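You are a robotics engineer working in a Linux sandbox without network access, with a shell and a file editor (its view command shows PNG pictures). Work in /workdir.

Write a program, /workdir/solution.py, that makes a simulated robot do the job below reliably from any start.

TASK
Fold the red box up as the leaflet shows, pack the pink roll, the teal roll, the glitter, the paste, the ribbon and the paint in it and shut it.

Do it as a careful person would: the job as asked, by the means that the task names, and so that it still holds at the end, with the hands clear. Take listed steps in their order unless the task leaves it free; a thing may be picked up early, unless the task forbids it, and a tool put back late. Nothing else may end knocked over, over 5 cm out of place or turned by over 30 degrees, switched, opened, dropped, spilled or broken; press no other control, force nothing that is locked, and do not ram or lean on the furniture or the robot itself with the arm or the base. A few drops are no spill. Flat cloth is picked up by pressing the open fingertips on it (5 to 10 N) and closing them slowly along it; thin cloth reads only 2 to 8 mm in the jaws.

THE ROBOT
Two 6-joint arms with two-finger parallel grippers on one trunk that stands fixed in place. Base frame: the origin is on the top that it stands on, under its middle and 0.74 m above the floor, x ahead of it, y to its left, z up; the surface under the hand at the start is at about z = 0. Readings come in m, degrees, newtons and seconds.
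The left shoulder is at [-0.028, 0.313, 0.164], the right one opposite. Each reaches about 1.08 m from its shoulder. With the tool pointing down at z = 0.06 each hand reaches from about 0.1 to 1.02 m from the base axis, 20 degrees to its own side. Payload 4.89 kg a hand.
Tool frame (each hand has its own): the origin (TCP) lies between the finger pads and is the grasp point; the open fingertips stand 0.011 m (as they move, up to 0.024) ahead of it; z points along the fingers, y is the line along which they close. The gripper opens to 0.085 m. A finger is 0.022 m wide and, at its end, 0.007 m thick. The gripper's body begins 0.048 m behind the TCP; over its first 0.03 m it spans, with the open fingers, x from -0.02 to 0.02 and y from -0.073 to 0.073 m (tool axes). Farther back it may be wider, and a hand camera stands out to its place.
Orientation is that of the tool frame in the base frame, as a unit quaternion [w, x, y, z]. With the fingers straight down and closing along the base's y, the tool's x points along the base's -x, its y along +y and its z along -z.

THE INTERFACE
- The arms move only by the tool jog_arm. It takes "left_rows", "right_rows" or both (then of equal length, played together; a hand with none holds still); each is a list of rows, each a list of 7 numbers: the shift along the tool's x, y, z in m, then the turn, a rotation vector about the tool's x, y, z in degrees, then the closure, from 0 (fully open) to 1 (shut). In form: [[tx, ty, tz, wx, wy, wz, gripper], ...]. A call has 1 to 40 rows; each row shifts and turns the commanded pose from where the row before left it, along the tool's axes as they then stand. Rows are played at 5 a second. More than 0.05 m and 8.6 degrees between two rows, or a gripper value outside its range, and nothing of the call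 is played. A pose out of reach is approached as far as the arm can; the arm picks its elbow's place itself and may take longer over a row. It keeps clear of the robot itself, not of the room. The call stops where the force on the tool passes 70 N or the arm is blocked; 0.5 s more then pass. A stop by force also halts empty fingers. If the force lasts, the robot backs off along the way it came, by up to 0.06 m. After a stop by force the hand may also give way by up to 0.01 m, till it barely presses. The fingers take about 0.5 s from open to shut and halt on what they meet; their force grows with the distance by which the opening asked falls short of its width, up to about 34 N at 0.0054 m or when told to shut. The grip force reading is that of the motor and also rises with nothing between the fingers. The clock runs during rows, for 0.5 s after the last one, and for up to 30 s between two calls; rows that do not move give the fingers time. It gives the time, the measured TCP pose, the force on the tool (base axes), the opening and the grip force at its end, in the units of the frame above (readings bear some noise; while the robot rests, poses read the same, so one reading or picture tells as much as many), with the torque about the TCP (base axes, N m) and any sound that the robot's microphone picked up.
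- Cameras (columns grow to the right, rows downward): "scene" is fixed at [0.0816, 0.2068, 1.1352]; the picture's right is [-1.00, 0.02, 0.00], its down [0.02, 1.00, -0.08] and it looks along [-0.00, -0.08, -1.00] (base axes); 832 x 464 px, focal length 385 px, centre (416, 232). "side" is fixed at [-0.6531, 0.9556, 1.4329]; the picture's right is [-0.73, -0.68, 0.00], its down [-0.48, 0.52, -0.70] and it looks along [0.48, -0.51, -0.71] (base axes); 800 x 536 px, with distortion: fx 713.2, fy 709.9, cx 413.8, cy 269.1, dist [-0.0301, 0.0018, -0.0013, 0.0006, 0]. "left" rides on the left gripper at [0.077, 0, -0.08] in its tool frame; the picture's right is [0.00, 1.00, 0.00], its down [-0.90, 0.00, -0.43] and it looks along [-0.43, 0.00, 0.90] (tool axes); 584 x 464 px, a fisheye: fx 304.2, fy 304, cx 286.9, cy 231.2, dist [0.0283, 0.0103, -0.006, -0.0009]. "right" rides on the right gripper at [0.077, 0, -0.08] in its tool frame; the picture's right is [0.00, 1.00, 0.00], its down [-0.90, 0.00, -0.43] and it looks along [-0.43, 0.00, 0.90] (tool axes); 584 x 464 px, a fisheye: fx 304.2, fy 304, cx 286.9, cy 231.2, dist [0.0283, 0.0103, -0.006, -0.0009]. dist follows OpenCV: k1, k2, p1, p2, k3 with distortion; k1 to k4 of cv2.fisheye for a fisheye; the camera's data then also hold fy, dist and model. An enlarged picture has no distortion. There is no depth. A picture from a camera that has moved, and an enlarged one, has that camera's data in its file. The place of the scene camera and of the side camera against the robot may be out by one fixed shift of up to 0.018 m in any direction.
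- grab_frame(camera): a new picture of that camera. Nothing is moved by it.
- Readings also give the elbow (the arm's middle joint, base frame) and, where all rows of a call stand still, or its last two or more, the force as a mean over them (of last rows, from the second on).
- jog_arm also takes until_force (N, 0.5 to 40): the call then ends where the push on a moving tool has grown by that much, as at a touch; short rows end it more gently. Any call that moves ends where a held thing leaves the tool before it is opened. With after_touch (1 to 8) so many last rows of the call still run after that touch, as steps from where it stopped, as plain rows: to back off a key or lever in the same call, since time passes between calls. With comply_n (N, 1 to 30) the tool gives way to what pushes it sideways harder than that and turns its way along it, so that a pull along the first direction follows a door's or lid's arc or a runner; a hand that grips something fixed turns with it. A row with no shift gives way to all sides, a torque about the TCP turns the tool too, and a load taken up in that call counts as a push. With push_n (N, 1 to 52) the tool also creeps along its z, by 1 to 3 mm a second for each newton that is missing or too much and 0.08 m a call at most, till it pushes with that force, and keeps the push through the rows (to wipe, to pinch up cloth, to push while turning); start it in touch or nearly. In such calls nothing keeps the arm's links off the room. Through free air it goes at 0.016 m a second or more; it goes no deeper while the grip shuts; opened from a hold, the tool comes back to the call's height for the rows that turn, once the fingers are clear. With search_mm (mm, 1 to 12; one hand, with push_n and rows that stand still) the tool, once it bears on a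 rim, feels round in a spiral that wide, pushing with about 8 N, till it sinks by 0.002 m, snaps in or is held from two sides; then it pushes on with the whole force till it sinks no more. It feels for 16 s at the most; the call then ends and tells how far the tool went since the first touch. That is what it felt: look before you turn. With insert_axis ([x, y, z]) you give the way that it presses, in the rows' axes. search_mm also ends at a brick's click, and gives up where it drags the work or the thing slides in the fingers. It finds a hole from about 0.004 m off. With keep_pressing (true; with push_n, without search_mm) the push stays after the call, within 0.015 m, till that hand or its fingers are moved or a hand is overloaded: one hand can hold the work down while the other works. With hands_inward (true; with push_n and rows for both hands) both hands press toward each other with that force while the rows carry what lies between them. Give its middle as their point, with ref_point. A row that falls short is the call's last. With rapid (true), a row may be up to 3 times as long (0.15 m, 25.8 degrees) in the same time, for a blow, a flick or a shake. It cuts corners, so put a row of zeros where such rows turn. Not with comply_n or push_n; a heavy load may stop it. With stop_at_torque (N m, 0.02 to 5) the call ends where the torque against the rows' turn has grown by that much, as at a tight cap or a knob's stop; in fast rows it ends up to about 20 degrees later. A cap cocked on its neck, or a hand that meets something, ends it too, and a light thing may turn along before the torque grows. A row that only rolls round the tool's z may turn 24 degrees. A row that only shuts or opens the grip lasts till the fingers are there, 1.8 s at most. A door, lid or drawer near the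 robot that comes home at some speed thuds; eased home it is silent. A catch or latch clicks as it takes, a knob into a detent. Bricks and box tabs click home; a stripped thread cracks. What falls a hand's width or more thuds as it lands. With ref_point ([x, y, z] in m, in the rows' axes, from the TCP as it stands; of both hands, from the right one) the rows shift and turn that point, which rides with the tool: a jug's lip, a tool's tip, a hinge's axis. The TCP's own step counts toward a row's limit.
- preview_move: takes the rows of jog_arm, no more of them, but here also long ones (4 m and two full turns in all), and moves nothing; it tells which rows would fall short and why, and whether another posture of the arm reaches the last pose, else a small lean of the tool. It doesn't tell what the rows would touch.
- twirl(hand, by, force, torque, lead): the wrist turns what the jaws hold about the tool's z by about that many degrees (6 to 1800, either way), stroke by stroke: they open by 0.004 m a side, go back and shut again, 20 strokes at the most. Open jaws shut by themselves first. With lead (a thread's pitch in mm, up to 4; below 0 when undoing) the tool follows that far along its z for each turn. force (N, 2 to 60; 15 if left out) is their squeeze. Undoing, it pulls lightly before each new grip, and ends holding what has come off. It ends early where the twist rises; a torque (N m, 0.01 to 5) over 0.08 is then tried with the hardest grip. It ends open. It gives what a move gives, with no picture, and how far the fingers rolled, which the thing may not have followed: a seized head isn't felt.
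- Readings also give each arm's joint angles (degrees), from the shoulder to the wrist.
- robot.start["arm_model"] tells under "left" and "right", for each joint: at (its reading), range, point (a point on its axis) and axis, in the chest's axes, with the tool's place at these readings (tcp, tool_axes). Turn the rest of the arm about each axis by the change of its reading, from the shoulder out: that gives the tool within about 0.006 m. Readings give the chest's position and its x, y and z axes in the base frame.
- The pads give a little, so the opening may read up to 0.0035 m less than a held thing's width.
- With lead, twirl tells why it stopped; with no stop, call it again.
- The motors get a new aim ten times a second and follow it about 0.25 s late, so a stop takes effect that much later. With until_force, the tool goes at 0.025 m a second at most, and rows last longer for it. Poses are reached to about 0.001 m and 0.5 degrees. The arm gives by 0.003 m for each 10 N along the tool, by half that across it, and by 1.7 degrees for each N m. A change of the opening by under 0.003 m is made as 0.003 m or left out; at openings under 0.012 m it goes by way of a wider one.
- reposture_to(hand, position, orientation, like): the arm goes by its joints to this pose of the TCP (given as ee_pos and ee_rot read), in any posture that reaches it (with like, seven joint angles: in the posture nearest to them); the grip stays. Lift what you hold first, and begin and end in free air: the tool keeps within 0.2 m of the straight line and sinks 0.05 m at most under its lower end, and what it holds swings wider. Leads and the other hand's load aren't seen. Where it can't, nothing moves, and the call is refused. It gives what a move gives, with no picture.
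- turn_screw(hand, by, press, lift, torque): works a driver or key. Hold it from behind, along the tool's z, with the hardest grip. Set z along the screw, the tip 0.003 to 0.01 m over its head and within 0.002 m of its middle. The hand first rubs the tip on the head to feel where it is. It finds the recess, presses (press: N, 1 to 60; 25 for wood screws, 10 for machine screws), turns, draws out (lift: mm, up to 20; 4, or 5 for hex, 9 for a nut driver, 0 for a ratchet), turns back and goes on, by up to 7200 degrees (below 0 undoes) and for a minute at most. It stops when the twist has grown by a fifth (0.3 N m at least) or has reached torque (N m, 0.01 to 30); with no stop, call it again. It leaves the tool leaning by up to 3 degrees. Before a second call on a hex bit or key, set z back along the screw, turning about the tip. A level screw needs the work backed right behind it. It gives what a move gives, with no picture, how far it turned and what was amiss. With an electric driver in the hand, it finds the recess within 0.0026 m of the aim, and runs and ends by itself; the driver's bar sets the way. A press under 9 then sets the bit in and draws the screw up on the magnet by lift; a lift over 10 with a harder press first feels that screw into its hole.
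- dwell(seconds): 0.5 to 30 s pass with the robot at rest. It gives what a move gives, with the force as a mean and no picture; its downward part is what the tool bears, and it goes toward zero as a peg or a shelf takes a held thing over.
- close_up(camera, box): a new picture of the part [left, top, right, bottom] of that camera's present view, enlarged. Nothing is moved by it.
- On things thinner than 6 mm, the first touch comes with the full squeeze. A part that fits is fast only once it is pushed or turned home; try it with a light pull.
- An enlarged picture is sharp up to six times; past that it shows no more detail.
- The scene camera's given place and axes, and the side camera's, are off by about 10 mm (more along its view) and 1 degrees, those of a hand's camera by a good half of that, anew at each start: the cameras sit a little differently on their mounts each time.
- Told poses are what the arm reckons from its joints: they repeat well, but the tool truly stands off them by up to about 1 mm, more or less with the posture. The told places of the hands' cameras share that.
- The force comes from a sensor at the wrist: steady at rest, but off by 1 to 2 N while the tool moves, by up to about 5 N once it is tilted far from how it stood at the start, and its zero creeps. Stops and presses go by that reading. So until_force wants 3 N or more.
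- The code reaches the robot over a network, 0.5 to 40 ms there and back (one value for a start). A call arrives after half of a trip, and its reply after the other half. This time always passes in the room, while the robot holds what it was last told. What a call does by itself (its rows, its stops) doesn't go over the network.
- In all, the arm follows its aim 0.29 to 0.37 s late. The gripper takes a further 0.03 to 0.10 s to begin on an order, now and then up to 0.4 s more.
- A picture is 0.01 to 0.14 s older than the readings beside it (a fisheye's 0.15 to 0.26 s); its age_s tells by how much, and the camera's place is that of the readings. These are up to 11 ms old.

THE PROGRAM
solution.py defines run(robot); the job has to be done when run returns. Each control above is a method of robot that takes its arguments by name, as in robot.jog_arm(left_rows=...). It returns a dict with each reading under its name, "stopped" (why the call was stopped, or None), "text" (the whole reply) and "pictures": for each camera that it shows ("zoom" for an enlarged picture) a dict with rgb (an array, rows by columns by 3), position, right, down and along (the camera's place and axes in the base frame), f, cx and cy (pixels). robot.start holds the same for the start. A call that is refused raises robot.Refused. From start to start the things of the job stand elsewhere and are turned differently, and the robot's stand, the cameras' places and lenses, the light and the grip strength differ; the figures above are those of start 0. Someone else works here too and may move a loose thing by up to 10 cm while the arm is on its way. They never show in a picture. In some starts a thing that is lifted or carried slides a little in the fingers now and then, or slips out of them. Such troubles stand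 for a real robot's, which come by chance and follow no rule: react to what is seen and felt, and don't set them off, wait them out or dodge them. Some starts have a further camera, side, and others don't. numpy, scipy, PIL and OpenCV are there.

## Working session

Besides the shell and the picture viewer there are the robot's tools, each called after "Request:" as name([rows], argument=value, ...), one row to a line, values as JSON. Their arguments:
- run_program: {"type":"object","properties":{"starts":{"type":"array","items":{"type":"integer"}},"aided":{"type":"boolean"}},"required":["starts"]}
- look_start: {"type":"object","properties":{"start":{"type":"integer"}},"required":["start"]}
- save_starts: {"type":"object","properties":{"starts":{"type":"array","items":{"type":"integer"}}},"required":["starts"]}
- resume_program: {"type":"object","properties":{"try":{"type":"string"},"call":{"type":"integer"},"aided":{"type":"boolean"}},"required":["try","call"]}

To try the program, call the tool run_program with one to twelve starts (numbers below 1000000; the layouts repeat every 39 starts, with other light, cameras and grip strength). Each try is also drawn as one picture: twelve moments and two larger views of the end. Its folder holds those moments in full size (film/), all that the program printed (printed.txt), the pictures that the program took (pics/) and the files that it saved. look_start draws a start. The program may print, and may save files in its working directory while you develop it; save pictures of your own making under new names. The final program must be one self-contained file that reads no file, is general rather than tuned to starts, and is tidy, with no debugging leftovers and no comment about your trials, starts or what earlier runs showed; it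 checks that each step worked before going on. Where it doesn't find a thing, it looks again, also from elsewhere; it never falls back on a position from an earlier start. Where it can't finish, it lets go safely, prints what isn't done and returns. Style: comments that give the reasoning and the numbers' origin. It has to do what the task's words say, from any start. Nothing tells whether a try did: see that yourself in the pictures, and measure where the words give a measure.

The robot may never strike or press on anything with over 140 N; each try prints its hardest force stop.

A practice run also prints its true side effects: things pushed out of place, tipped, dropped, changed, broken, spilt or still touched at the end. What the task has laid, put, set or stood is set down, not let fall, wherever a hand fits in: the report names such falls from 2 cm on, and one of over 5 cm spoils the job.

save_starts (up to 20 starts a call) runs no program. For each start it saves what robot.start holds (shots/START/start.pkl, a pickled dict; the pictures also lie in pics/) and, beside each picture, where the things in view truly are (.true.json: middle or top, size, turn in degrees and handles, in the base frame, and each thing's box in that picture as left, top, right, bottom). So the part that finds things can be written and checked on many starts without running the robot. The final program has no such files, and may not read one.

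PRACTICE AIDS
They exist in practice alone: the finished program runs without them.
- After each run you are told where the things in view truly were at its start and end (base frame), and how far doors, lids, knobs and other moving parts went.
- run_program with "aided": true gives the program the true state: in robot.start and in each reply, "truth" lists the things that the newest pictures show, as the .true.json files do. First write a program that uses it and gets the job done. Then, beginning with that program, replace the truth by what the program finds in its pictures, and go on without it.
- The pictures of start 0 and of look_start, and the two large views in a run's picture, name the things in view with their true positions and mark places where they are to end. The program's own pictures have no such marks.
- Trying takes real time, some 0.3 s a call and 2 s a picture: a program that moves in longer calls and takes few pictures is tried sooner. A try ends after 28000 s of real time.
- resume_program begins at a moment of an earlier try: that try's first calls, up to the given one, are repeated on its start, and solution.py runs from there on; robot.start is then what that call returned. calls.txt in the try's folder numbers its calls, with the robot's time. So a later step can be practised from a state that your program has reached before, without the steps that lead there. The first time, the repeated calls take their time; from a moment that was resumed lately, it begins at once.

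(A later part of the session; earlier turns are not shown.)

```bash
cd /workdir && cat p3_tray.py
```

```text
# ---------------------------------------------------------------- poses by the box
OTHER = dict(zip(HANDS, HANDS[::-1]))
SIGN = {'left': 1, 'right': -1}
# Where the blank is worked on: here both arms get at all of it, between the post and the leaflet.
BENCH = dict(x=274, y=50, yaw=-8)
WIDE = (20, 14, 8, 4, 2.5, 2)      # mm, round by round, for a fit that starts far off
HOVER = 105       # fingertip height that clears the raised walls
LOCKED = {'front wall': 90, 'wall top': 81, 'inner wall': 99, 'left side': 89, 'right side': 89,
          'left front ear': 90, 'right front ear': 90}
EAR_ANGLES = (*range(92, 70, -4), *range(48, -20, -12))
SETTLE = 4        # seconds for a crease to take its set; it then keeps 0.58 of the angle it was held at


def on_panel(shape, panel, point, axes, gap=0, corner=(0, 0)):
    """Pose that brings the fingertips (or that corner of them, in tool x and y) to a point of a panel."""
    rot, shift = (part[NAMES.index(panel)] for part in frames(shape))
    return Pose(rot @ (point - axes @ vec(*corner, tip_ahead(gap))) + shift, rot @ axes, gap)


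def by_box(shape, point, axes, gap=0, corner=(0, 0)):
    """The same for a point (u, v, height above the table)."""
    return on_panel(shape, 'floor', point - HALF * Z, axes, gap, corner)


def sweep(shape, count, **goal):
    """Shapes in equal steps toward the goal; spaces in the names of creases are written as _."""
    goal = {name.replace('_', ' '): value for name, value in goal.items()}
    return [{**shape, **{n: shape.get(n, 0) + (v - shape.get(n, 0)) * i / count for n, v in goal.items()}}
            for i in range(1, count + 1)]


def search(view, shape, reach, swing):
    """The place and yaw near the given ones at which red lies within the card's outline and not outside it."""
    frame = frames({**shape, 'x': 0, 'y': 0, 'yaw': 0})
    points = np.vstack([place(frame, EDGE_OF[::3], (EDGE_AT + side * EDGE_OUT)[::3]) for side in (-8, 8)])
    weight = np.where(np.isfinite(first_hit(frame, 300 * Z, points, -1, 0)), 1, -1)
    # Dark things (the post, the fingers) may hide the card, so they count neither way.
    red = np.where(view.red > 0.35 * view.light, 1, -1.0 * (view.light > 150)).astype(np.float32)
    best = vec(shape['x'], shape['y'], shape['yaw'])
    for step, twist, count in ((16, 6, max(reach // 16, swing // 6)), (5, 2, 4)):
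        cover = cv2.GaussianBlur(red, (0, 0), step / 3)
        span = np.arange(-count, count + 1)
        shifts = np.array([(x, y, 0) for x in span * step for y in span * step]) + vec(*best[:2], 0)
        yaws = best[2] + span * twist
        score = [view.sample(cover, view.project(shifts[:, None] + points @ turn(Z, a).T)) @ weight for a in yaws]
        i, j = np.unravel_index(np.argmax(score), np.shape(score))
        best = vec(*shifts[j, :2], yaws[i])
    return {**shape, **dict(zip(('x', 'y', 'yaw'), best))}


# ---------------------------------------------------------------- the tray
class Tray:
    """Finds the blank and folds its lower part, steps 2 to 6 of the leaflet."""

    def __init__(self, robot):
        self.robot, self.arms = robot, Arms(robot)
        self.cameras = {hand: Camera(robot.start['pictures'][hand]) for hand in HANDS}
        self.shape = dict(x=200, y=50, yaw=0)      # only the middle of the first search
        self.locked = False

    def angle(self, crease):
        return self.shape.get(crease, 0)

    def finger(self, point, axes, gap=0, corner=(0, 0)):
        return by_box(self.shape, vec(*point), axes, gap, corner)

    def stands_at(self, spot):
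        off = vec(*[self.shape[k] - spot[k] for k in spot])
        return np.hypot(*off[:2]) < 11 and abs(off[2]) < 5

    def view(self, hand):
        return View(self.robot.grab_frame(camera=hand)['pictures'][hand], self.cameras[hand])

    def track(self, views, unknown=(), calibrate=(), reaches=(7, 3.5, 2)):
        """Fit the shape to these views; unknown maps creases to the angles to try. Tells if it fits."""
        shape = self.shape
        for crease in unknown:
            shape = scan(views, shape, crease, unknown[crease])
        # Ears show only against red and the wall top is too narrow, so their angles are not refined.
        spread = {n: 10 if n in unknown else 2 for n in NAMES
                  if (shape.get(n) or n in unknown) and not n.endswith(('ear', 'top')) and not (self.locked and n in LOCKED)}
        mounts = [camera.mount for camera in calibrate]
        shape, agree = fit(views, shape, {'x': 8, 'y': 8, 'yaw': 2, **spread}, calibrate, reaches)
        # Shadows and cut edges make up to 4 % of the points clash, a shift by some centimetres 10 % or more.
        good = sum(agree.values()) >= 30 and np.concatenate([v.clashes(shape) for v in views]).mean() < 0.08
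        if good:
            self.shape = shape
        else:
            for camera, mount in zip(calibrate, mounts):
                camera.mount = mount
        return good

    def look(self, hands=HANDS, unknown=(), **how):
        if not self.track([self.view(hand) for hand in hands], unknown, **how):
            raise Trouble('the box is not as it should be')

    def gauge(self, hand, crease, angles):
        """While the box is held down, only the crease that was worked on needs a look."""
        views = [self.view(hand)]
        self.shape = fit(views, scan(views, self.shape, crease, angles), {crease: 10})[0]

    def survey(self, unknown=(), calibrate=()):
        """Look for the box from high above, if need be from further places. Gives the view."""
        for at, camera in ((vec(270, 20, 240), 250), (vec(230, -60, 270), 200), (vec(250, 110, 290), 100)):
            self.arms.travel(left=[Pose(at, pointing(camera), 85)], right=[Pose(vec(450, -260, 240), pointing(-40))])
            view, known = self.view('left'), self.shape
            self.shape = search(view, known, 150, 50)
            if self.track([view], unknown, calibrate, WIDE):
                return view
            self.shape = known
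        raise Trouble('the box is not to be seen')

    def withdraw(self):
        """Open whatever is pinched, then draw both hands back along their fingers and up."""
        ways = {}
        for hand, aim in self.arms.aim.items():
            aim = aim.opened(max(aim.gap, self.arms.measured(hand).gap + 12) if self.arms.measured(hand).gap > 1.5 else 0)
            out = aim.backed(50).slowly(12)
            ways[hand] = [aim] * 3 + [out, out.moved(Z * max(0, 150 - out.at[2])).slowly(30)] if aim.at[2] < 260 else [aim]
        self.arms.move(**ways)

    def ensure(self, crease, least, step, *args):
        """Repeat a step till the crease is seen to stay at that angle; after trouble, find the box anew."""
        for _ in range(4):
            try:
                if self.angle(crease) < least:
                    step(*args)
            except Trouble as trouble:
                print(f'{crease}: {trouble}')
                self.withdraw()
                self.survey({crease: EAR_ANGLES if crease.endswith('ear') else range(0, 95, 4)})
            if self.angle(crease) >= least:
                return
        raise Trouble(f'the {crease} does not stay folded')

    def drag_tips(self, shape, z):
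        return {'left': by_box(shape, vec(25, -50, z), pointing(120)),
                'right': by_box(shape, vec(225, -50, z + 1), pointing(-60, 10, -45))}

    def calibrate(self):
        """Views of the still flat card from different sides show how the cameras sit on their mounts."""
        for _ in range(3):
            views = [self.survey((), [self.cameras['left']])]
            self.arms.travel(**{hand: [pose] for hand, pose in self.drag_tips(self.shape, HOVER).items()})
            if self.track(views + [self.view(hand) for hand in HANDS], (), list(self.cameras.values()), WIDE):
                return
        raise Trouble('the box does not keep still')

    def to_bench(self):
        """Two fingertips pressed on floor and lid slide and turn the blank to the bench."""
        for _ in range(3):
            if self.stands_at(BENCH):
                return
            self.arms.travel(**{hand: [pose] for hand, pose in self.drag_tips(self.shape, HOVER).items()})
            self.look()
            # The card creeps under the fingers: it follows 94 % of their way and 80 % of their turn.
            goal = {k: self.shape[k] + (BENCH[k] - self.shape[k]) / share for k, share in zip(BENCH, (0.94, 0.94, 0.8))}
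            start = self.drag_tips(self.shape, 3)
            self.press(start, 13)
            sunk = {hand: self.arms.aim[hand].at - start[hand].at for hand in HANDS}
            way = max(np.linalg.norm(pose.at - start[hand].at) for hand, pose in self.drag_tips(goal, 3).items())
            path = [self.drag_tips(shape, 3) for shape in sweep(self.shape, int(way / 6) + 1, **goal)]
            self.arms.move(1, **{hand: [step[hand].moved(sunk[hand]) for step in path] for hand in HANDS})
            self.let_up(*HANDS)
            self.shape.update(BENCH)
            self.look(reaches=WIDE)

    def press(self, touching, force, **others):
        """Press these hands down from the poses in which they just touch; the arm gives 1 mm for 3 N."""
        idle = {hand: self.arms.force(hand) for hand in touching}
        self.arms.move(2, **others, **{hand: [pose.moved(5 * Z).slowly(25), pose.moved(-Z * force / 3.3).slowly(4)]
                                       for hand, pose in touching.items()})
        for hand in touching:
            for _ in range(3):
                missing = force - (self.arms.force(hand) - idle[hand])[2]
                if abs(missing) < force / 4:
                    break
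                self.arms.go(hand, self.arms.aim[hand].moved(-Z * np.clip(missing / 3, -4, 3)), rest=2)
            else:
                raise Trouble('the card is not under the finger')

    def rise(self, hand):
        aim = self.arms.aim[hand]
        return [aim.moved(12 * Z).slowly(6), aim.moved(Z * max(12, HOVER + 25 - aim.at[2]))]

    def let_up(self, *hands):
        self.arms.move(2, **{hand: self.rise(hand) for hand in hands})

    def begin(self, hand, start, holder, force=20, push=None):
        """Bring one hand over its start and hold the floor down with the other, after a last look.

        start and holder give the poses for the shape as it then is; push is the way the card will be pushed."""
        arms, other = self.arms, OTHER[hand]
        self.to_bench()
        arms.travel(**{hand: [start().moved(HOVER * Z)], other: [holder().moved(HOVER * Z)]})
        self.look()
        idle = arms.force(other)
        self.press({other: holder()}, force, **{hand: [start().slowly(25)]})
        if push is not None:
            # A pressing arm also shoves sideways (it gives 1 mm for 5 N there); turn that against the push.
            astray = arms.force(other) - idle - 6 * turn(Z, self.shape['yaw']) @ push
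            arms.go(other, arms.aim[other].moved(astray * (X + Y) / 5))

    def holder(self, u, v, camera, lean, toward):
        """The holding hand leans away from the other one, and so touches with a corner."""
        return lambda: self.finger((u, v, 3 + 9 * sin(lean)), pointing(camera, lean, toward))

    def peg(self, crease, out, camera_in=False):
        """Poses of the shut fingers, narrow side first, with their leading corner r out from a crease and z up."""
        axes = pointing(azimuth(out) + 180 * camera_in, 1.5, azimuth(-out))
        return lambda r, z: self.finger(crease + r * out + z * Z, axes, corner=(11 if camera_in else -11, 0))

    def swing_up(self, hand, peg, depth, push, angle):
        """Stand the peg on the table, push it against a flat panel's cut edge and let friction carry that up.

        The crease wants 3.5 N at the edge and the pads' friction is 0.6; the push has a reserve for
        the 1 mm (5 N) by which the arm may stray from the arc."""
        arms, clear = self.arms, depth + 4
        idle, outward = arms.force(hand), unit(peg(1, 0).at - peg(0, 0).at)
        for z in (-1, -2.5, -4):
            # The table is hard: met at more than 5 mm a second, it stops the arm.
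            arms.go(hand, peg(clear, z + 3.5).slowly(2.5), peg(clear, z).slowly(0.9), rest=2)
            if (weight := (arms.force(hand) - idle)[2]) > 1.5:
                break
        z += (weight - 1) / 3.5      # barely on the table: under more than 6 N the tip would judder as it slides
        r = depth - 1.5
        arms.go(hand, peg(clear, z), peg(r, z).slowly(1.5), rest=2)
        while (missing := push - (arms.force(hand) - idle) @ outward) > 1.5 and r > depth - 7:
            r -= np.clip(missing / 4.5, 0.5, 2)
            arms.go(hand, peg(r, z), rest=2)
        arms.go(hand, *[peg(r - depth * (1 - cos(a)) + 0.7 * sin(a), z + (depth - 2) * sin(a))
                        for a in (3, *range(7, angle + 1, 6))])

    def carry_up(self, hand, peg, r, z, give, angle):
        """The same for an edge that is already z above the table; the radius gives that much under the load."""
        below, radius, first = min(z - 3, 15), np.hypot(r, z), azimuth((r, z))
        arc = [(radius - np.interp(a - first, (0, 15), (1.5, give)), a) for a in np.arange(first, angle, 4)]
        self.arms.go(hand, peg(r + 5, z - below).slowly(25), peg(r, z - below).slowly(3),
                     *[peg(c * cos(a), c * sin(a) - below) for c, a in arc])

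    def fold_side(self, hand):
        """Step 2. It has to end nearly upright, or its ears would stand far above the wall top. From 135
        degrees on they bear on the card, and much past 144 they would be bent backward."""
        s, name = SIGN[hand], hand + ' side'
        peg = self.peg(vec(-55 if s > 0 else 52, FLOOR_V * s, 0), s * Y, s > 0)
        # The holder stands nearly in line with the push, or the blank would turn about it.
        holder = self.holder(-35, -55, -40, 20, -60) if s > 0 else self.holder(45, 40, 140, 16, 145)
        self.begin(hand, lambda: peg(WALL + 4, 5), holder, 32, -s * Y)

        def face(a):
            return peg(38 * cos(a) + HALF * sin(a), HALF + 38 * sin(a) - HALF * cos(a)).slowly(6)

        if self.angle(name) < 9:
            self.swing_up(hand, peg, WALL, 15, 55)
        else:
            self.carry_up(hand, peg, WALL * cos(self.angle(name)), WALL * sin(self.angle(name)), 2.5, 62)
        self.arms.go(hand, peg(15, 37).slowly(5), *map(face, np.linspace(90, 144, 9)))
        self.arms.wait(SETTLE)
        self.arms.go(hand, *[face(a).slowly(12) for a in np.linspace(144, 80, 5)[1:]], peg(25, 42).slowly(15))
        self.let_up(*HANDS)
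        self.look(unknown={name: range(0, 100, 5), f'{hand} front ear': range(0, -45, -10), f'{hand} back ear': range(0, -45, -10)})

    def fold_ear(self, side, end):
        """Step 3. The left hand sweeps the front ears in, the right hand the back ones."""
        s, a = SIGN[side], -1 if end == 'front' else 1
        hand = 'left' if a < 0 else 'right'

        def behind(angle, gap=0):
            """The finger behind the ear, 36 mm from its crease and 20 up; it is 22 by 26 thick there."""
            wall = turn(X, -s * (90 - self.angle(side + ' side')))
            axes = pointing(-90 * a, np.interp(angle, (0, 80), (12 * (a < 0), 0)))      # leans off the post
            along, out = wall @ vec(a * cos(angle), -s * sin(angle), 0), wall @ vec(a * sin(angle), s * cos(angle), 0)
            thick = 11 * abs(out @ axes[:, 0]) + 13 * abs(out @ axes[:, 1]) + max(0, -30 * out[2])
            crease = vec(EAR_U * a, FLOOR_V * s, HALF) + 20 * wall @ Z
            return self.finger(crease + 36 * along + (thick + HALF + gap) * out, axes)

        def beside(u, v):
            return self.finger((u, v * s, 28), pointing(-90)).slowly(15)

        name = f'{side} {end} ear'
        holder = self.holder(55, -15 * s, 0, 22, 0) if a < 0 else self.holder(-28, -25 * s, 150, 20, 160)
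        self.begin(hand, lambda: behind(-10, 7), holder)
        self.arms.go(hand, *map(behind, range(-2, 150, 10)))
        self.arms.wait(SETTLE - 1)
        self.arms.go(hand, *map(behind, np.linspace(125, 60, 4)))
        if end == 'back':
            # The sweeps drag the side back by some 8 degrees, where friction in its crease keeps it.
            self.arms.go(hand, beside(108, 118), beside(55, 118), beside(55, 97).slowly(6), rest=1)
            self.arms.go(hand, beside(55, 112).slowly(6))
            self.shape[side + ' side'] += 6
        self.let_up(*HANDS)
        self.look(unknown={name: EAR_ANGLES})

    def front_edge(self):
        """How far out from the front crease and how high the inner wall's cut edge lies."""
        frame = frames({**self.shape, 'x': 0, 'y': 0, 'yaw': 0})
        u, _, z = place(frame, [NAMES.index('inner wall')], vec(-FLOOR_U - FRONT_REACH, 0, -HALF)[None])[0]
        return -u - FLOOR_U, z

    def raise_front(self):
        """Step 4. Lifted by its far edge, the whole front would kink and slip off the peg. So the
        inner wall is first given a slight set, till the peg can stand well below that edge."""
        peg, inner = self.peg(vec(-FLOOR_U, 30, 0), -X, True), FRONT_REACH - WALL
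        self.begin('left', lambda: peg(FRONT_REACH + 4, 5), self.holder(35, 25, 0, 22, 0), 30, X)
        for _ in range(3):
            if self.front_edge()[1] > 8:
                break
            self.swing_up('left', lambda r, z: peg(WALL + r, z), inner, 13, 43)
            self.arms.wait(SETTLE - 1)
            self.arms.go('left', peg(FRONT_REACH + 4, 34).slowly(6), peg(FRONT_REACH + 4, 60), rest=2)
            self.gauge('left', 'wall top', range(0, 40, 3))
            self.arms.go('left', peg(FRONT_REACH + 4, 8).slowly(25), rest=2)
        self.carry_up('left', peg, *self.front_edge(), 5, 64)
        self.arms.go('left', peg(20, 76).slowly(6), peg(-8, 76).slowly(6))
        self.arms.wait(SETTLE - 2)
        self.arms.go('left', peg(65, 72).slowly(15), peg(70, 120), rest=2)
        self.gauge('left', 'front wall', range(0, 80, 3))

    def roll_front(self):
        """Steps 5 and 6. Shut fingers lay the inner wall over the ears (an open finger would curl up
        under that load); then one pushes it down inside while the other keeps the front wall up."""
        def inner(u, z, gap=0, lean=0):
            """The pad of the inner finger at u and z."""
            return self.finger((u, 12, z), pointing(90, lean, 180), gap, (0, gap / 2))

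        def path(*keys):
            """Short steps through these keys, so that the fingers keep time with the arm."""
            return [inner(*key) for a, b in zip(keys, keys[1:])
                    for key in np.linspace(a, b, int(np.abs(np.subtract(a, b)).max() / 4.5) + 2)[1:]]

        arms = self.arms
        if self.angle('front wall') < 35:
            self.raise_front()
        else:
            self.begin('left', lambda: inner(-150, 72), self.holder(35, 25, 0, 22, 0), 25)
        # An inner wall that is well bent already would pass under the high way.
        way = ([(-105, 60), (-58, 62)] if self.angle('inner wall') > 45 else
               [(-105, 80), (-78, 90), (-65, 88), (-53, 82), (-44, 72)])
        # Pressed straight down, the ears would jam; rocking the wall lets them slide and draw the sides up.
        arms.go('left', inner(-150, 120), inner(-150, 72).slowly(25), inner(*way[0]).slowly(10),
                *path(*way, (-39, 60), (-38, 54), (-50, 55), (-38, 51), (-50, 53), (-58, 62)), rest=1)
        truth(self)
        arms.go('left', *path((-58, 62, 0, 0), (-58, 62, 46, 5), (-58, 61, 50, 25), (-40, 50, 38, 25),
                              (-45, 35, 31, 13), (-47, 24, 28, 0)), rest=1)
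        truth(self)
        # The hand rises as it shuts, so that the tabs can ride over the floor to their slots.
        arms.heard = ''
        arms.go('left', *[inner(gap - 73.5, z, gap) for gap, z in ((22, 23), (17, 24.5), (13, 25.5)) for _ in range(2)],
                inner(-63.7, 25.5, 9.3).opened(0), rest=3)
        truth(self)
        # The other hand presses on the wall top. The tabs go home once the squeeze is eased to some 6 N,
        # which still keeps them over their slots.
        top = self.finger((-67, -66, 57), pointing(-90, 20, -90), corner=(11, 0))
        arms.go('right', *self.rise('right'), top.moved(vec(30, -20, 45)), top.moved(20 * Z))
        self.press({'right': top}, 36, left=[inner(-63.7, 21, 9.3).opened(0).slowly(2)])
        truth(self)
        arms.go('left', arms.aim['left'].opened(6.5), rest=2)
        if 'click' not in arms.heard:
            arms.go('right', arms.aim['right'].moved(-4 * Z).slowly(2), rest=2)
        arms.go('left', *[inner(-56, 24, 25)] * 2, inner(-56, 70, 25).slowly(20))
        self.let_up(*HANDS)
        if 'click' in arms.heard:
            self.shape.update(LOCKED)
        self.look(unknown={'front wall': range(90, 30, -6)})
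```

```bash
cd /workdir && cat p4_lid.py
```

```text
# ---------------------------------------------------------------- the lid
# Where the box is put for each part of the lid, so that the right hand's swing clears walls and shelf.
ALONG, ACROSS = dict(x=262, y=62, yaw=-8), dict(x=262, y=80, yaw=-84)
SHUT = {'back wall': 88, 'lid': 92, 'flap': 85, 'left back ear': 90, 'right back ear': 90, 'left wing': 88, 'right wing': 88}
KEEPS = 0.586      # share of the angle that a crease keeps after it was held there


def pinch(shape, crease):
    """The right hand's pose on a wing or the flap. It comes in aslant to the crease, so that it stays
    clear of the lid when the part is bent far over."""
    if crease == 'flap':
        at, along, slant = vec(280, -40, 0), Y, 42
    else:
        at, along, slant = vec(223, 110 * PANELS[crease][2][1], 0), X, 45
    z = -cos(slant) * along - sin(slant) * vec(*PANELS[crease][2], 0)
    return on_panel(shape, crease, at, np.c_[np.cross(Z, z), Z, z], 3).opened(0)


class Box(Tray):
    """Steps 7 to 9. The left hand holds the box by its front wall, the right one folds."""

    def holding(self):
        return self.arms.aim['left'].gap == 0 and 5 < self.arms.measured('left').gap < 14

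    def handle(self):
        return self.finger((-68.3, 0, 18), pointing(90), 9)

    def take(self):
        if self.holding():
            return
        self.arms.travel(left=[self.handle().opened(30).moved(90 * Z)], right=self.right_aside())
        self.look(['left'])
        grip = self.handle().opened(30)
        self.arms.go('left', grip.moved(45 * Z), grip.slowly(15), grip.opened(0), rest=3)
        if not self.holding():
            raise Trouble('the front wall is not in the fingers')

    def let_go(self):
        if self.holding():
            loose = self.arms.aim['left'].opened(24)
            self.arms.go('left', loose, loose, loose, loose.moved(45 * Z).slowly(15), loose.moved(100 * Z))

    def right_aside(self):
        aim = self.arms.aim['right']
        return [aim.moved(Z * max(0, 150 - aim.at[2])), Pose(vec(450, -260, 150), pointing(-40), 30)]

    def steer(self, count, pinched=None, **goal):
        """Lead the held box to the goal in so many rows; the right hand goes along with what it pinches."""
        shapes, grip = sweep(self.shape, count, **goal), self.arms.aim['left']
        was, there = (part[0] for part in frames(self.shape))
        floors = [(rots[0] @ was.T, shifts[0]) for rots, shifts in map(frames, shapes)]
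        ways = {'left': [Pose(rot @ (grip.at - there) + shift, rot @ grip.axes) for rot, shift in floors]}
        if pinched:
            ways['right'] = [pinch(shape, pinched) for shape in shapes]
        self.arms.move(**ways)
        self.shape = shapes[-1]

    def carry(self, spot, pitch=0):
        self.take()
        if pitch or not self.stands_at(spot):
            way = max(np.hypot(self.shape['x'] - spot['x'], self.shape['y'] - spot['y']) / 12,
                      abs(self.shape['yaw'] - spot['yaw']) / 6, pitch / 5)
            self.steer(int(way) + 1, **spot, pitch=pitch)

    def fold_pinched(self, crease, peak):
        """Step 8 for one part. A lid that still lies flat is tipped up with the box, so that
        a finger gets under it, and its back wall is raised first (step 7)."""
        arms, flat = self.arms, self.angle('back wall') < 20
        if not self.stands_at(ALONG if crease == 'right wing' else ACROSS):
            arms.travel(right=self.right_aside())
        self.carry(ALONG if crease == 'right wing' else ACROSS, 26 - self.angle('back wall') if flat else 0)

        def before():
            return pinch(self.shape, crease).opened(30).backed(50)

        arms.travel(right=[before().moved(20 * Z), before()])
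        self.look(unknown={'back wall': self.angle('back wall') + np.arange(-12, 13, 3)})
        arms.go('right', before(), before().backed(-50).slowly(15), pinch(self.shape, crease), rest=3)
        if flat:
            self.steer(6, crease, pitch=0, back_wall=26)
            self.steer(10, crease, back_wall=90)
            arms.wait(SETTLE - 1)
            self.steer(5, crease, back_wall=55)
        self.steer(20, crease, back_wall=40 if crease == 'flap' else 48, **{crease: peak})
        arms.wait(SETTLE)
        self.steer(9, crease, back_wall=45, **{crease: peak * KEEPS})
        loose = arms.aim['right'].opened(16)
        arms.go('right', loose, loose, loose, loose.backed(42).slowly(15), rest=2)
        self.look(unknown={'back wall': range(0, 64, 3), crease: range(0, 110, 6)})

    def shut(self):
        """Step 9. One fingertip on the outside of the flap leads the back wall up and the lid over, then
        bends the flap in past the front wall. Its spring against that wall is what keeps the lid shut."""
        arms = self.arms

        def on_flap(wall, lid, flap, gap=0):
            """The finger leans and twists so that the same edge of its tip stays on the flap."""
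            slope = wall + lid + flap
            z = turn(Y, slope + np.interp(slope, (100, 260), (24, -16))) @ turn(X, 36) @ -Z
            y = unit(np.cross(z, Z))
            shape = {**self.shape, 'back wall': wall, 'lid': lid, 'flap': flap}
            return on_panel(shape, 'flap', vec(271, -32, -HALF - gap), np.c_[np.cross(y, z), y, z], corner=(11, 0))

        def now():
            return [self.angle(crease) for crease in ('back wall', 'lid', 'flap')]

        def holder():
            return self.finger((-68, 48, 55), pointing(172, 12, 140), corner=(-9, 0))

        arms.travel(left=[holder().moved(50 * Z)], right=[on_flap(*now(), 12).backed(40)])
        self.look(unknown={'back wall': range(21, 64, 3), 'lid': range(0, 12, 4), 'flap': range(40, 75, 5)})
        self.press({'left': holder()}, 28, right=[on_flap(*now(), 12).slowly(15)])
        keys = [now(), (88, 15, 66), (88, 45, 78), (86, 60, 92), (86, 70, 100), (86, 83, 96)]
        for a, b in zip(keys, keys[1:]):
            arms.go('right', *[on_flap(*key) for key in np.linspace(a, b, int(np.abs(np.subtract(a, b)).max() / 3.5) + 2)], rest=1)
            truth(self, ['right'])
        # The lid is pushed level by its place, for it would sink below the rim under any press.
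        off = arms.aim['right'].moved(turn(Z, self.shape['yaw']) @ (-10 * X)).slowly(4)
        top = self.finger((-40, -30, 54), pointing(-30, 25, -100), corner=(11, -7))
        arms.go('right', off, off.moved(45 * Z).slowly(15), top.moved(45 * Z).slowly(15), top.moved(22 * Z).slowly(8),
                top.slowly(3))
        truth(self, HANDS)
        arms.wait(SETTLE)
        self.let_up(*HANDS)
        self.shape.update(SHUT)
        self.survey({'lid': range(92, 0, -6)})
```

```bash
cd /workdir && cat p5_goods.py
```

```text
# ---------------------------------------------------------------- the goods
class Good(NamedTuple):
    hue: tuple        # of its own colour, in degrees; none for white
    ring: tuple       # radii on its top between which that colour lies
    rim: float        # radius of the sharpest circle on its top; 0 for the oblong paint
    width: float      # across the fingers
    slot: tuple       # u and v of its place in the box, and the azimuth from there to the box's middle


# Sizes in mm, measured in the pictures. The slots leave 6 mm between goods and fingers, and stay clear
# of flap and wings. The fingers are 28 mm thick at the walls' height, so they close along the nearest wall.
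GOODS = {'pink roll': Good((308, 345), (9, 18), 21, 42, (4, 57, -90)),
         'teal roll': Good((148, 188), (9, 18), 21, 42, (4, -57, 90)),
         'glitter': Good((215, 236), (16, 20), 15.5, 39, (-34, 28, 0)),
         'paste': Good((), (15, 18), 19.5, 39, (-34, -28, 0)),
         'ribbon': Good((37, 65), (8, 15), 20, 40, (44, 31, 180)),
         'paint': Good((255, 300), (9, 17), 0, 46, (46, -27, 180))}
TALL = 18.5                        # all of them are about this high
BOARD, FLOOR = 8, 2 * HALF         # heights of the cork board and of the box's floor


class Spot(NamedTuple):
    at: np.ndarray        # middle of the underside
    yaw: float            # of the paint's long side


def on_circle(radius, count=24):
    angles = np.arange(count) * 360 / count
    return radius * np.c_[cos(angles), sin(angles), np.zeros(count)]


def colours(view, points):
    uv = view.project(points).astype(np.float32)
    return cv2.remap(view.rgb, uv, None, cv2.INTER_LINEAR) * view.inside(uv)[..., None]


def likeness(rgb, good):
    """For each pixel of a top view at 1 mm a pixel: how much it looks like the middle of this good, 0 to 1."""
    hue, tint, light = np.moveaxis(cv2.cvtColor(rgb, cv2.COLOR_RGB2HSV), -1, 0)
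    radius = np.hypot(*np.mgrid[-36:37, -36:37])

    def mean(image, inner, outer):
        ring = ((radius >= inner) & (radius <= outer)).astype(np.float32)
        return cv2.filter2D(image.astype(np.float32), -1, ring / ring.sum())

    if good.hue:
        own = (hue > good.hue[0]) & (hue < good.hue[1]) & (tint > (0.22 if good.rim else 0.1)) & (light > 30)
        return mean(own, *good.ring) - mean(own, 30, 36)
    # The table is pale too, but the paste is lighter than what lies round it, on every side, and bears dark print.
    level = cv2.GaussianBlur(np.log(light + 10), (0, 0), 1.5)
    steps = [np.roll(level, np.int32(15 * way[:2]), (0, 1)) - np.roll(level, np.int32(24 * way[:2]), (0, 1)) for way in on_circle(1, 16)]
    printed = mean(level, *good.ring) - mean(level, 0, 7) > 0.05
    return (np.clip(np.array(steps) / 0.15, -1, 1).mean(0) * mean((tint < 0.2) & (light > 60), *good.ring)) ** 3 * printed


def top_edge(good, yaw):
    """Points along the sharp outline of a good's top, and the way out at each."""
    if good.rim:
        return on_circle(good.rim), on_circle(1)
    out = np.repeat(on_circle(1, 4), 6, 0)
    points = (out + np.cross(Z, out) * np.tile(np.linspace(-0.8, 0.8, 6), 4)[:, None]) * vec(23, 17, 0)
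    return points @ turn(Z, yaw).T, out @ turn(Z, yaw).T


def find(view, good, near, reach):
    """Where this view shows the good within reach of a place, or None."""
    span = slice(-reach - 36, reach + 37)
    grid = np.stack(np.mgrid[span, span, :1], -1)[:, :, 0] + vec(*near[:2], BOARD + TALL)
    within = np.s_[36:-36, 36:-36]
    score = likeness(colours(view, grid), good)[within]
    if score.max() < 0.45:      # the goods score 0.55 and more, other things under 0.35
        return None
    top, eye = grid[within].reshape(-1, 3)[score.argmax()], view.eye()
    # What it stands on gives its height: cork is orange, card red, the table grey.
    hue, tint, _ = cv2.cvtColor(colours(view, (top - TALL * Z + on_circle(32))[None]), cv2.COLOR_RGB2HSV)[0].T
    cork, card = ((tint > 0.3) & (abs((hue - h + 180) % 360 - 180) < 11) for h in (27, 2))
    foot = BOARD if cork.mean() > 0.3 else FLOOR if card.mean() > 0.3 else 0
    top, yaw = eye + (top - eye) * (eye[2] - foot - TALL) / (eye[2] - top[2]), 0
    for step, yaws in ((1.5, np.arange(0, 180, 6)), (0.5, np.arange(-4, 5))):
        middles = top + step * np.stack(np.mgrid[-4:5, -4:5, :1], -1).reshape(-1, 1, 3)
        yaws = [0] if good.rim else yaw + yaws
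        sharpness = []
        for points, out in (top_edge(good, a) for a in yaws):
            inner, outer = (colours(view, middles + points + side * out) for side in (-1.5, 1.5))
            sharpness.append(np.sqrt(abs(inner - outer).sum(2) / (inner + outer + 10).sum(2)).sum(1))
        i, j = np.unravel_index(np.argmax(sharpness), np.shape(sharpness))
        top, yaw = middles[j, 0], yaws[i]
    return Spot(top - TALL * Z, yaw)


def around(good, spot, camera, lean):
    """The fingers round a good, 3 mm above what it stands on. They lean only about their closing line."""
    axes = pointing(camera, lean, camera)
    pad = spot.at + Z * (3 + 11 * abs(sin(lean)) + 5)      # the place on the pads 5 mm from their tips
    return Pose(pad - axes[:, 2] * (tip_ahead(good.width) - 5), axes, good.width + 20)


# The right arm waits turned far to the left, or its shoulder would overhang the goods.
WAITING = Pose(vec(474, -15, 320), pointing(-130, 25, 142))
ABOVE = 90 * Z      # from a grip up to where the good clears the walls


class Job(Box):
    """The left hand packs the goods."""

    def __init__(self, robot):
        super().__init__(robot)
        self.spots = {}

    def slot(self, name):
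        u, v, _ = GOODS[name].slot
        return Spot(vec(self.shape['x'], self.shape['y'], FLOOR) + turn(Z, self.shape['yaw']) @ vec(u, v, 0), 0)

    def packed(self, name):
        if name not in self.spots:
            return False
        u, v, _ = (self.spots[name].at - vec(self.shape['x'], self.shape['y'], 0)) @ turn(Z, self.shape['yaw'])
        return abs(u) < FLOOR_U and abs(v) < FLOOR_V

    def seek(self, name):
        """Look over the table for all goods whose places are not known, from further places if this one is missing."""
        for at, camera in ((vec(180, -40, 265), 182), (vec(125, -65, 270), 42), (vec(210, 70, 260), 0)):
            if name in self.spots:
                return
            self.arms.travel(left=[*self.clear('left'), Pose(at, pointing(camera), 85)], right=[WAITING])
            view = self.view('left')
            for other in GOODS.keys() - self.spots.keys():
                if spot := find(view, GOODS[other], vec(190, -60), 280):
                    self.spots[other] = spot
        if name not in self.spots:
            raise Trouble(f'the {name} is not to be seen')

    def clear(self, hand):
        aim = self.arms.aim[hand]
        return [aim.moved(Z * (110 - aim.at[2]))] if aim.at[2] < 105 else []

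    def grip_for(self, name):
        """The camera's azimuth and the lean with the most room for picking this good up, and its azimuth in the box.

        In the box the hand may lean only toward the middle, which settles which way round it goes in."""
        good, spot = GOODS[name], self.spots[name]
        inward = self.shape['yaw'] + good.slot[2]
        card = place(frames(self.shape), EDGE_OF, EDGE_AT)
        things = np.vstack([np.c_[card, 0 * card[:, 0]]] + [[*(s.at + 12 * Z), 24] for n, s in self.spots.items() if n != name])
        options = []
        for camera in np.arange(-45, 290, 15) if good.rim else (spot.yaw + 90) % 180 + vec(-180, 0, 180):
            for lean in (0, 11, -11, 21, -21):
                pose = around(good, spot, camera, lean)
                fingers = np.array([[*pose.at + pose.axes @ vec(0, side * (pose.gap / 2 + out), ahead), 11]
                                    for side in (1, -1) for out, ahead in ((-2, 10), (8, -10), (20, -30))])
                room = min(30, 4 * between(fingers, things), -1e3 * (not -50 < camera < 310) + 30,
                           *(clearance({'left': p, 'right': WAITING}) for p in (pose, pose.moved(ABOVE))))
                for way in (0, 180) if lean == 0 else (180 * (lean < 0),):
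                    laid = (inward + way + 50) % 360 - 50
                    options.append((room - abs(lean) / 4 - abs(laid - camera) / 30, camera, lean, way))
        return max(options)[1:]

    def gripping(self, name):
        return self.arms.aim['left'].gap == 0 and abs(self.arms.measured('left').gap - GOODS[name].width + 1) < 5

    def pick(self, name):
        """Tells the lean and the way round for the box, or None if the good was not where it had been."""
        arms, good = self.arms, GOODS[name]
        self.seek(name)
        camera, lean, way = self.grip_for(name)
        planned = self.spots.pop(name)
        arms.travel(left=[*self.clear('left'), around(good, planned, camera, lean).moved(ABOVE)], right=[WAITING])
        if not (spot := find(self.view('left'), good, planned.at, 120)):
            return None
        twist = (spot.yaw - planned.yaw + 90) % 180 - 90
        if np.linalg.norm(spot.at - planned.at) > 15 or abs(twist) > 10:
            self.spots[name] = spot
            return None
        grip = around(good, spot, camera + twist, lean)
        arms.go('left', grip.moved(30 * Z).slowly(30), grip.moved(6 * Z).slowly(12), grip.slowly(3), grip.opened(0), rest=2)
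        took = self.gripping(name)
        arms.go('left', *[grip] * 2 * (not took), grip.moved(ABOVE).opened(grip.gap * (not took)).slowly(23))
        return (lean, way) if self.gripping(name) else None

    def lay(self, name, lean, way):
        arms, good = self.arms, GOODS[name]

        def laid():
            return around(good, self.slot(name), self.shape['yaw'] + good.slot[2] + way, lean).opened(0)

        arms.go('left', laid().moved(ABOVE).slowly(25), rest=2)
        self.look()
        if self.gripping(name):
            down = laid()
            loose = down.opened(good.width + 7)
            arms.go('left', down.moved(ABOVE), down.moved(28 * Z).slowly(21), down.moved(4 * Z).slowly(8),
                    down.moved(-Z).slowly(2.5), down, loose, loose, loose, loose.moved(30 * Z).slowly(15),
                    loose.moved(ABOVE).opened(70), rest=2)
        if spot := find(self.view('left'), good, self.slot(name).at, 120):
            self.spots[name] = spot

    def pack(self, name):
        for _ in range(6):
            if grip := self.pick(name):
                self.lay(name, *grip)
            if self.packed(name):
                return
        raise Trouble(f'the {name} could not be packed')
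```

```bash
cd /workdir && cat devlog.py build.py t1.py t3.py; echo ----; cat dry3.py; echo ----; cat dry4.py; echo ----; cat /tmp/c.py; echo; cat /tmp/g3.py; ls runs | tail -20
```

```text
# ---- development only
import sys as _sys, pickle as _pickle, builtins as _b, os as _os
_SHORT={'left side':'Ls','right side':'Rs','right back ear':'Rb','left back ear':'Lb','right front ear':'Rf','left front ear':'Lf','front wall':'F','wall top':'T','inner wall':'I','back wall':'B','lid':'Lid','flap':'Fl','right wing':'Rw','left wing':'Lw'}
_LOG=open('log.txt','w'); _TRUTH={}; _CALLS=[0]
def log(*a): _b.print(*a,file=_LOG,flush=True)
def _fm(v): return '('+' '.join('%.1f'%x for x in v)+')'
def _where():
    f=_sys._getframe(2)
    while f.f_code.co_name in('go','move','wait','look','_move','note','<listcomp>','begin','track','let_up','travel','steer'): f=f.f_back
    return '%s:%d'%(f.f_code.co_name,f.f_lineno)
_note0=Arms.note
def _note(self,reply):
    self.reply=reply; _CALLS[0]+=1; s=_JOB[0].shape; R=turn(Z,s['yaw']); out=[]
    for h in HANDS:
        m=self.measured(h); f=self.force(h); tip=m.at+m.axes[:,2]*tip_ahead(m.gap)
        out.append('%s%s F%s w%.1f'%(h[0],_fm((tip-vec(s['x'],s['y'],0))@R),_fm(f@R),m.gap))
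    ex=[l for l in reply['text'].split('head pan')[-1].split('\n')[1:] if 'stops so far' not in l and 'joints allow' not in l and not l.startswith(('left_','right_','chest','time')) and not l.startswith('stopped in') and l.strip()]
    log('#%d %.0fs'%(_CALLS[0],reply['time']),_where(),' | '.join(out),' / '.join(ex)[:120],('STOP '+reply['stopped'][:100]) if reply['stopped'] else '')
    _note0(self,reply)
Arms.note=_note
def _view(self,hand):
    r=self.robot.grab_frame(camera=hand); _CALLS[0]+=1; _RAW[0]=r.get('truth') or []
    for t in r.get('truth') or []: _TRUTH[t['name'].replace('red box ','').replace('lid wing','wing').replace('lid flap','flap')+('%d'%(len([k for k in _TRUTH if k.startswith('roll')])) if t['name']=='roll' else '')]=t
    if _sys._getframe(1).f_code.co_name not in('gauge','look','<listcomp>','survey','calibrate','seek','pick','lay'): log('  #%d SEE'%_CALLS[0],hand,' '.join('%s=%.0f'%(k,_TRUTH[n]['now']) for n,k in _SHORT.items() if n in _TRUTH)); _TRUTH.clear()
    return View(r['pictures'][hand],self.cameras[hand])
Tray.view=_view
_fit0=fit; _AGREE=[0,0]
def fit(*a,**k):
    r=_fit0(*a,**k); _AGREE[:]=sum(r[1].values()),r[0]; return r
_track0=Tray.track
def _track(self,views,unknown=(),*a,**k):
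    ok=_track0(self,views,unknown,*a,**k); s=self.shape; b=_TRUTH.get('red box')
    log('  #%d LOOK'%_CALLS[0],_where(),'ok' if ok else 'BAD',_AGREE[0],'%.2f'%np.concatenate([v.clashes(_AGREE[1]) for v in views]).mean(),'%.1f %.1f %.1f'%(s['x'],s['y'],s['yaw']),'[%.0f %.0f %.0f]'%(b['centre'][0]*1000,b['centre'][1]*1000,b['yaw']+90) if b else '',
        ' '.join('%s=%.0f%s'%(k,s.get(n,0),'[%.0f]'%_TRUTH[n]['now'] if n in _TRUTH else '') for n,k in _SHORT.items() if n in unknown or s.get(n) or abs(_TRUTH.get(n,{}).get('now',0))>2))
    _TRUTH.clear(); _pickle.dump((s,{h:(c.gain,c.mount) for h,c in self.cameras.items()},self.arms.aim and {h:tuple(p) for h,p in self.arms.aim.items()}),open('state_%d.pkl'%_CALLS[0],'wb'))
    return ok
Tray.track=_track
_gauge0=Tray.gauge
def _gauge(self,hand,crease,angles):
    _gauge0(self,hand,crease,angles); s=self.shape
    log('  #%d LOOK'%_CALLS[0],_where(),'gauge',' '.join('%s=%.0f%s'%(k,s.get(n,0),'[%.0f]'%_TRUTH[n]['now'] if n in _TRUTH else '') for n,k in _SHORT.items() if s.get(n) or abs(_TRUTH.get(n,{}).get('now',0))>2))
    _TRUTH.clear(); _pickle.dump((s,{h:(c.gain,c.mount) for h,c in self.cameras.items()},{h:tuple(p) for h,p in self.arms.aim.items()}),open('state_%d.pkl'%_CALLS[0],'wb'))
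Tray.gauge=_gauge
_JOB=[None]; _init0=Tray.__init__
def _init(self,robot): _JOB[0]=self; _init0(self,robot)
Tray.__init__=_init
def resumed(cls,robot,start,calls,state=None,shape=None):
    """a job in the middle of an earlier try"""
    _CALLS[0]=calls; r=robot.start
    if 'left_ee_pos' not in r or 'left_grip_width' not in r: r=robot.dwell(seconds=0.5); _CALLS[0]+=1
    class P:
        def __getattr__(s,k): return getattr(robot,k)
    p=P(); p.start=dict(r,pictures=_pickle.load(open('/workdir/shots/%d/start.pkl'%(start%39),'rb'))['pictures']); j=cls(p)
    for h in HANDS:
        if j.arms.aim[h].gap<11: j.arms.aim[h]=j.arms.aim[h].opened(0)
    if state:
        j.shape,c,aim=_pickle.load(open('/workdir/runs/'+state,'rb'))
        for h in HANDS: j.cameras[h].gain,j.cameras[h].mount=c[h]
    else:
        for h,m in _pickle.load(open('/workdir/mount1.pkl','rb')).items(): j.cameras[h].mount=m
    if shape: j.shape={**j.shape,**shape}
    return j
def truth(j,cams=('left',)):
    for c in cams:
        r=j.robot.grab_frame(camera=c); _CALLS[0]+=1
        for t in r.get('truth') or []: _TRUTH[t['name'].replace('red box ','').replace('lid wing','wing').replace('lid flap','flap')]=t
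    b=_TRUTH.get('red box')
    log('     #%d TRUE'%_CALLS[0],'[%.0f %.0f %.0f]'%(b['centre'][0]*1000,b['centre'][1]*1000,b['yaw']+90) if b else '',' '.join('%s=%.0f'%(k,_TRUTH[n]['now']) for n,k in _SHORT.items() if n in _TRUTH and abs(_TRUTH[n]['now'])>1)); _TRUTH.clear()
def at_state(cls,robot,run,call,keep=()):
    j=resumed(cls,robot,int(run.split('start')[1]),call,'%s/state_%d.pkl'%(run,call))
    for h in keep: j.arms.aim[h]=Pose(*_pickle.load(open('/workdir/runs/%s/state_%d.pkl'%(run,call),'rb'))[2][h])
    return j

if 'find' in globals():
    _find0=find; _RAW=[[]]; _like0=likeness; _SC=[0]
    def likeness(*a): _SC[0]=_like0(*a); return _SC[0]
    def find(view,good,near,reach):
        s=_find0(view,good,near,reach); n=next(n for n in GOODS if GOODS[n]==good)
        T=[vec(*t['centre'])*1000 for t in _RAW[0] if t['name']==n.split()[-1]]
        log('   FIND',n,'%.2f'%_SC[0][36:-36,36:-36].max(),s and _fm([*s.at,s.yaw]),'true',[_fm(t) for t in T]); return s
"""build.py [tail]: join the parts (and a development tail) into solution.py"""
import sys,glob
def source(): return ''.join(open(f).read() for f in sorted(glob.glob('/workdir/p[0-9]_*.py')))
if __name__=='__main__':
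    s=source()
    if len(sys.argv)>1: s+='\n\n'+open('/workdir/devlog.py').read()+'\n'+open(sys.argv[1]).read()
    open('/workdir/solution.py','w').write(s)
def first_half(j):
    j.calibrate()
    for h in HANDS: j.ensure(h+' side',65,j.fold_side,h)
    for e,s in(('front','left'),('front','right'),('back','right'),('back','left')): j.ensure(f'{s} {e} ear',60,j.fold_ear,s,e)
def second_half(j):
    j.fold_pinched('right wing',150); j.fold_pinched('left wing',150); j.fold_pinched('flap',125); j.squeeze_flap(); j.shut()
def run(robot):
    j=at_state(Box,robot,'040_start35',139) if robot.start['time']>10 else Box(robot)
    try:
        if robot.start['time']<10: first_half(j)
        else:
            j.shape.update({'front wall':52,'wall top':22}); j.look(unknown={'inner wall':range(10,100,8),'front wall':range(36,92,4)})
        j.roll_front()
        if j.angle('front wall')<84: raise Trouble('front')
        second_half(j)
    except Trouble as t:
        log('TROUBLE',t); print('TROUBLE',t); j.view('left'); j.view('right')
def run(robot):
    j=resumed(Job,robot,35,210,'045_start35/state_213.pkl',{'back wall':36,'lid':5,'flap':56}); arms=j.arms
    j.locked=True
    try:
        for n in GOODS: j.pack(n)
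        j.shut()
    except Trouble as t:
        log('TROUBLE',t); print('TROUBLE',t); truth(j,HANDS)
----
from s5 import *
import dry2
EXPECT.update({'wing':88,'back wall':45,'flap':74})
class F2(Fake): pass
Box.holding=lambda s: s.arms.aim['left'].gap==0 and s.arms.aim['left'].at[2]<70
def _look(self,hands=HANDS,unknown=(),**k):
    for n in unknown:
        if n=='back wall' and self.angle(n)>20: self.shape[n]=BREST[0]
Tray.look=_look; import os; BREST=[int(os.environ.get("B",40))]; J=[0]
_m=Arms.move
def move(self,rest=0,**ways):
    import sys
    rows,room=self.plan(ways); f=sys._getframe(1)
    while f.f_code.co_name in('go','press','begin','_press','_swing','let_up','travel'): f=f.f_back
    name=f.f_code.co_name; ln=f.f_lineno
    if name=='steer': name='steer<'+f.f_back.f_code.co_name; ln=f.f_back.f_lineno
    w=min(((*gaps(r),i) for i,r in enumerate(rows))); c={h:min((*card_gap(env.hand(r[h]),J[0].shape),i) for i,r in enumerate(rows)) for h in ways if not name.startswith('steer')}
    if name.startswith('steer<carry'):
        sh=sys._getframe(1).f_locals['shapes']; c={'right':min((*card_gap(env.hand(rows[0]['right']),s),i) for i,s in enumerate(sh)),'card':min((*flat_gap(s),i) for i,s in enumerate(sh))}
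    print('%-22s %d rows %2d guard %3d | %3d %-8s @%d |'%(name,ln,len(rows),room,*w),' '.join('%s %d%s@%d'%(h[0],*x) for h,x in c.items()))
    self.aim=dict(rows[-1]); self.robot.t+=0.5+0.2*(len(rows)+rest)
Arms.move=move
if __name__=='__main__':
    r=Fake(S0); j=J[0]=Box(r); j.shape=dict(T,x=279,y=51,yaw=-7)
    j.arms.aim={'left':j.finger((-67.5,5,106),pointing(90)),'right':j.finger((35,25,106),pointing(0,22,0))}
    j.fold_pinched('right wing',150); j.fold_pinched('left wing',150); j.fold_pinched('flap',125); j.squeeze_flap(); j.shape['flap']=102; j.shut(); print(r.t)
----
from dry3 import *
import dry3
from s8 import at
G=Job.pack.__globals__
SH={**T,'left wing':84,'right wing':84,'back wall':36,'lid':5,'flap':56,**ALONG}
K=[0]; CUR=[0]; OUT=[]
def _find(view,good,near,reach):
    n=next(n for n in GOODS if GOODS[n]==good)
    if J[0].arms.aim['left'].gap==70: return J[0].slot(n)
    return Spot(at(K[0],n.split()[0])+8*Z,env.BOARD[K[0]][2]+90)
G['find']=_find; Job.gripping=lambda s,n:s.arms.aim['left'].gap==0
dry2.BOARD_OK[0]=99
def move(self,rest=0,**ways):
    rows,room=self.plan(ways); f=sys._getframe(1)
    while f.f_code.co_name in('go','travel'): f=f.f_back
    w=min(((*gaps(r),i) for i,r in enumerate(rows))); c=min((*card_gap(env.hand(r['left']),J[0].shape,('floor',)),i) for i,r in enumerate(rows)); c2=min((*card_gap(env.hand(r['right']),J[0].shape),i) for i,r in enumerate(rows))
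    OUT.append((CUR[0],f.f_code.co_name,f.f_lineno,len(rows),round(room),round(w[0]),w[1],round(c[0]),c[1],round(c2[0]))); self.aim=dict(rows[-1]); self.robot.t+=0.5+0.2*(len(rows)+rest)
Arms.move=move
for k in map(int,sys.argv[1:]):
    K[0]=k; dry2.WHICH[0]=slice(k,k+1); OUT.clear(); r=Fake(S0); j=J[0]=Job(r); j.shape=dict(SH)
    j.arms.aim={'left':j.finger((-67.5,5,120),pointing(90)),'right':Pose(vec(450,-260,150),pointing(-40))}
    _g=j.grip_for; GR=[]; j.grip_for=lambda n:(GR.append(tuple(map(round,_g(n)))),_g(n))[1]
    for n in GOODS: CUR[0]=n; j.pack(n)
    if len(sys.argv)==2:
        for o in OUT: print(o)
    print(k,'%.0fs'%r.t,GR,min(OUT,key=lambda o:o[4])[:5],min(OUT,key=lambda o:o[5])[5:7],min(OUT,key=lambda o:o[7])[7:9],flush=True)
----
import sys,os; sys.path.insert(0,'/workdir'); os.chdir('/workdir')
from dry3 import *
g=Box.shut.__globals__; g['truth']=lambda *a:None
r=Fake(S0); j=J[0]=Box(r); j.shape=dict(T,x=279,y=51,yaw=-7)
j.arms.aim={'left':j.finger((-67.5,5,106),pointing(90)),'right':j.finger((35,25,106),pointing(0,22,0))}
Arms.wait=lambda s,t:None
j.fold_pinched('right wing',150); j.fold_pinched('left wing',150); j.fold_pinched('flap',100); j.shape['flap']=58
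j.arms.travel(right=j.right_aside()); j.carry(ALONG); j.let_go()
j.shut()

import sys,os,time; sys.path.insert(0,'/workdir'); os.chdir('/workdir')
import build,pickle,glob
exec(build.source())
np.set_printoptions(linewidth=200,precision=1,suppress=True)
_l=likeness; SC=[0]
def likeness(*a): SC[0]=_l(*a); return SC[0]
for f in sorted(glob.glob('runs/031_start*/views.pkl')):
    start,vs=pickle.load(open(f,'rb'))
    for h,p,T in vs:
        v=View(p,Camera(start['pictures'][h])); TR={}
        for t in T:
            if 'box' in t['name'] or 'board' in t['name'] or 'leaf' in t['name']: continue
            TR[t['name'] if t['name']!='roll' else ('pink roll' if t['centre'][1]>-0.18 else 'teal roll')]=t
        out=[]; t0=time.time()
        for n,g in GOODS.items():
            s=find(v,g,vec(170,-120),250); sc=SC[0].copy(); i,j=np.unravel_index(sc.argmax(),sc.shape); m=sc.max(); sc[max(0,i-25):i+25,max(0,j-25):j+25]=0
            e='' if s is None else '(%.0f %.0f z%d%s)'%(*((s.at[:2]-vec(*TR[n]['centre'][:2])*1000) if n in TR else s.at[:2]),s.at[2],' %.0f'%((s.yaw-TR[n]['yaw']+90)%180-90) if n=='paint' else '')
            out.append('%s %.2f/%.2f%s'%(n[:3],m,sc.max(),e))
        print(f[14:16],' '.join(out),'%.1fs'%(time.time()-t0))
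036_start8
036_start9
037_start17
037_start35
037_start8
037_start9
038_start17
038_start35
038_start8
038_start9
039_start9
040_start35
041_start35
042_start35
043_start35
044_start35
045_start35
046_start35
047_start35
048_start35
```

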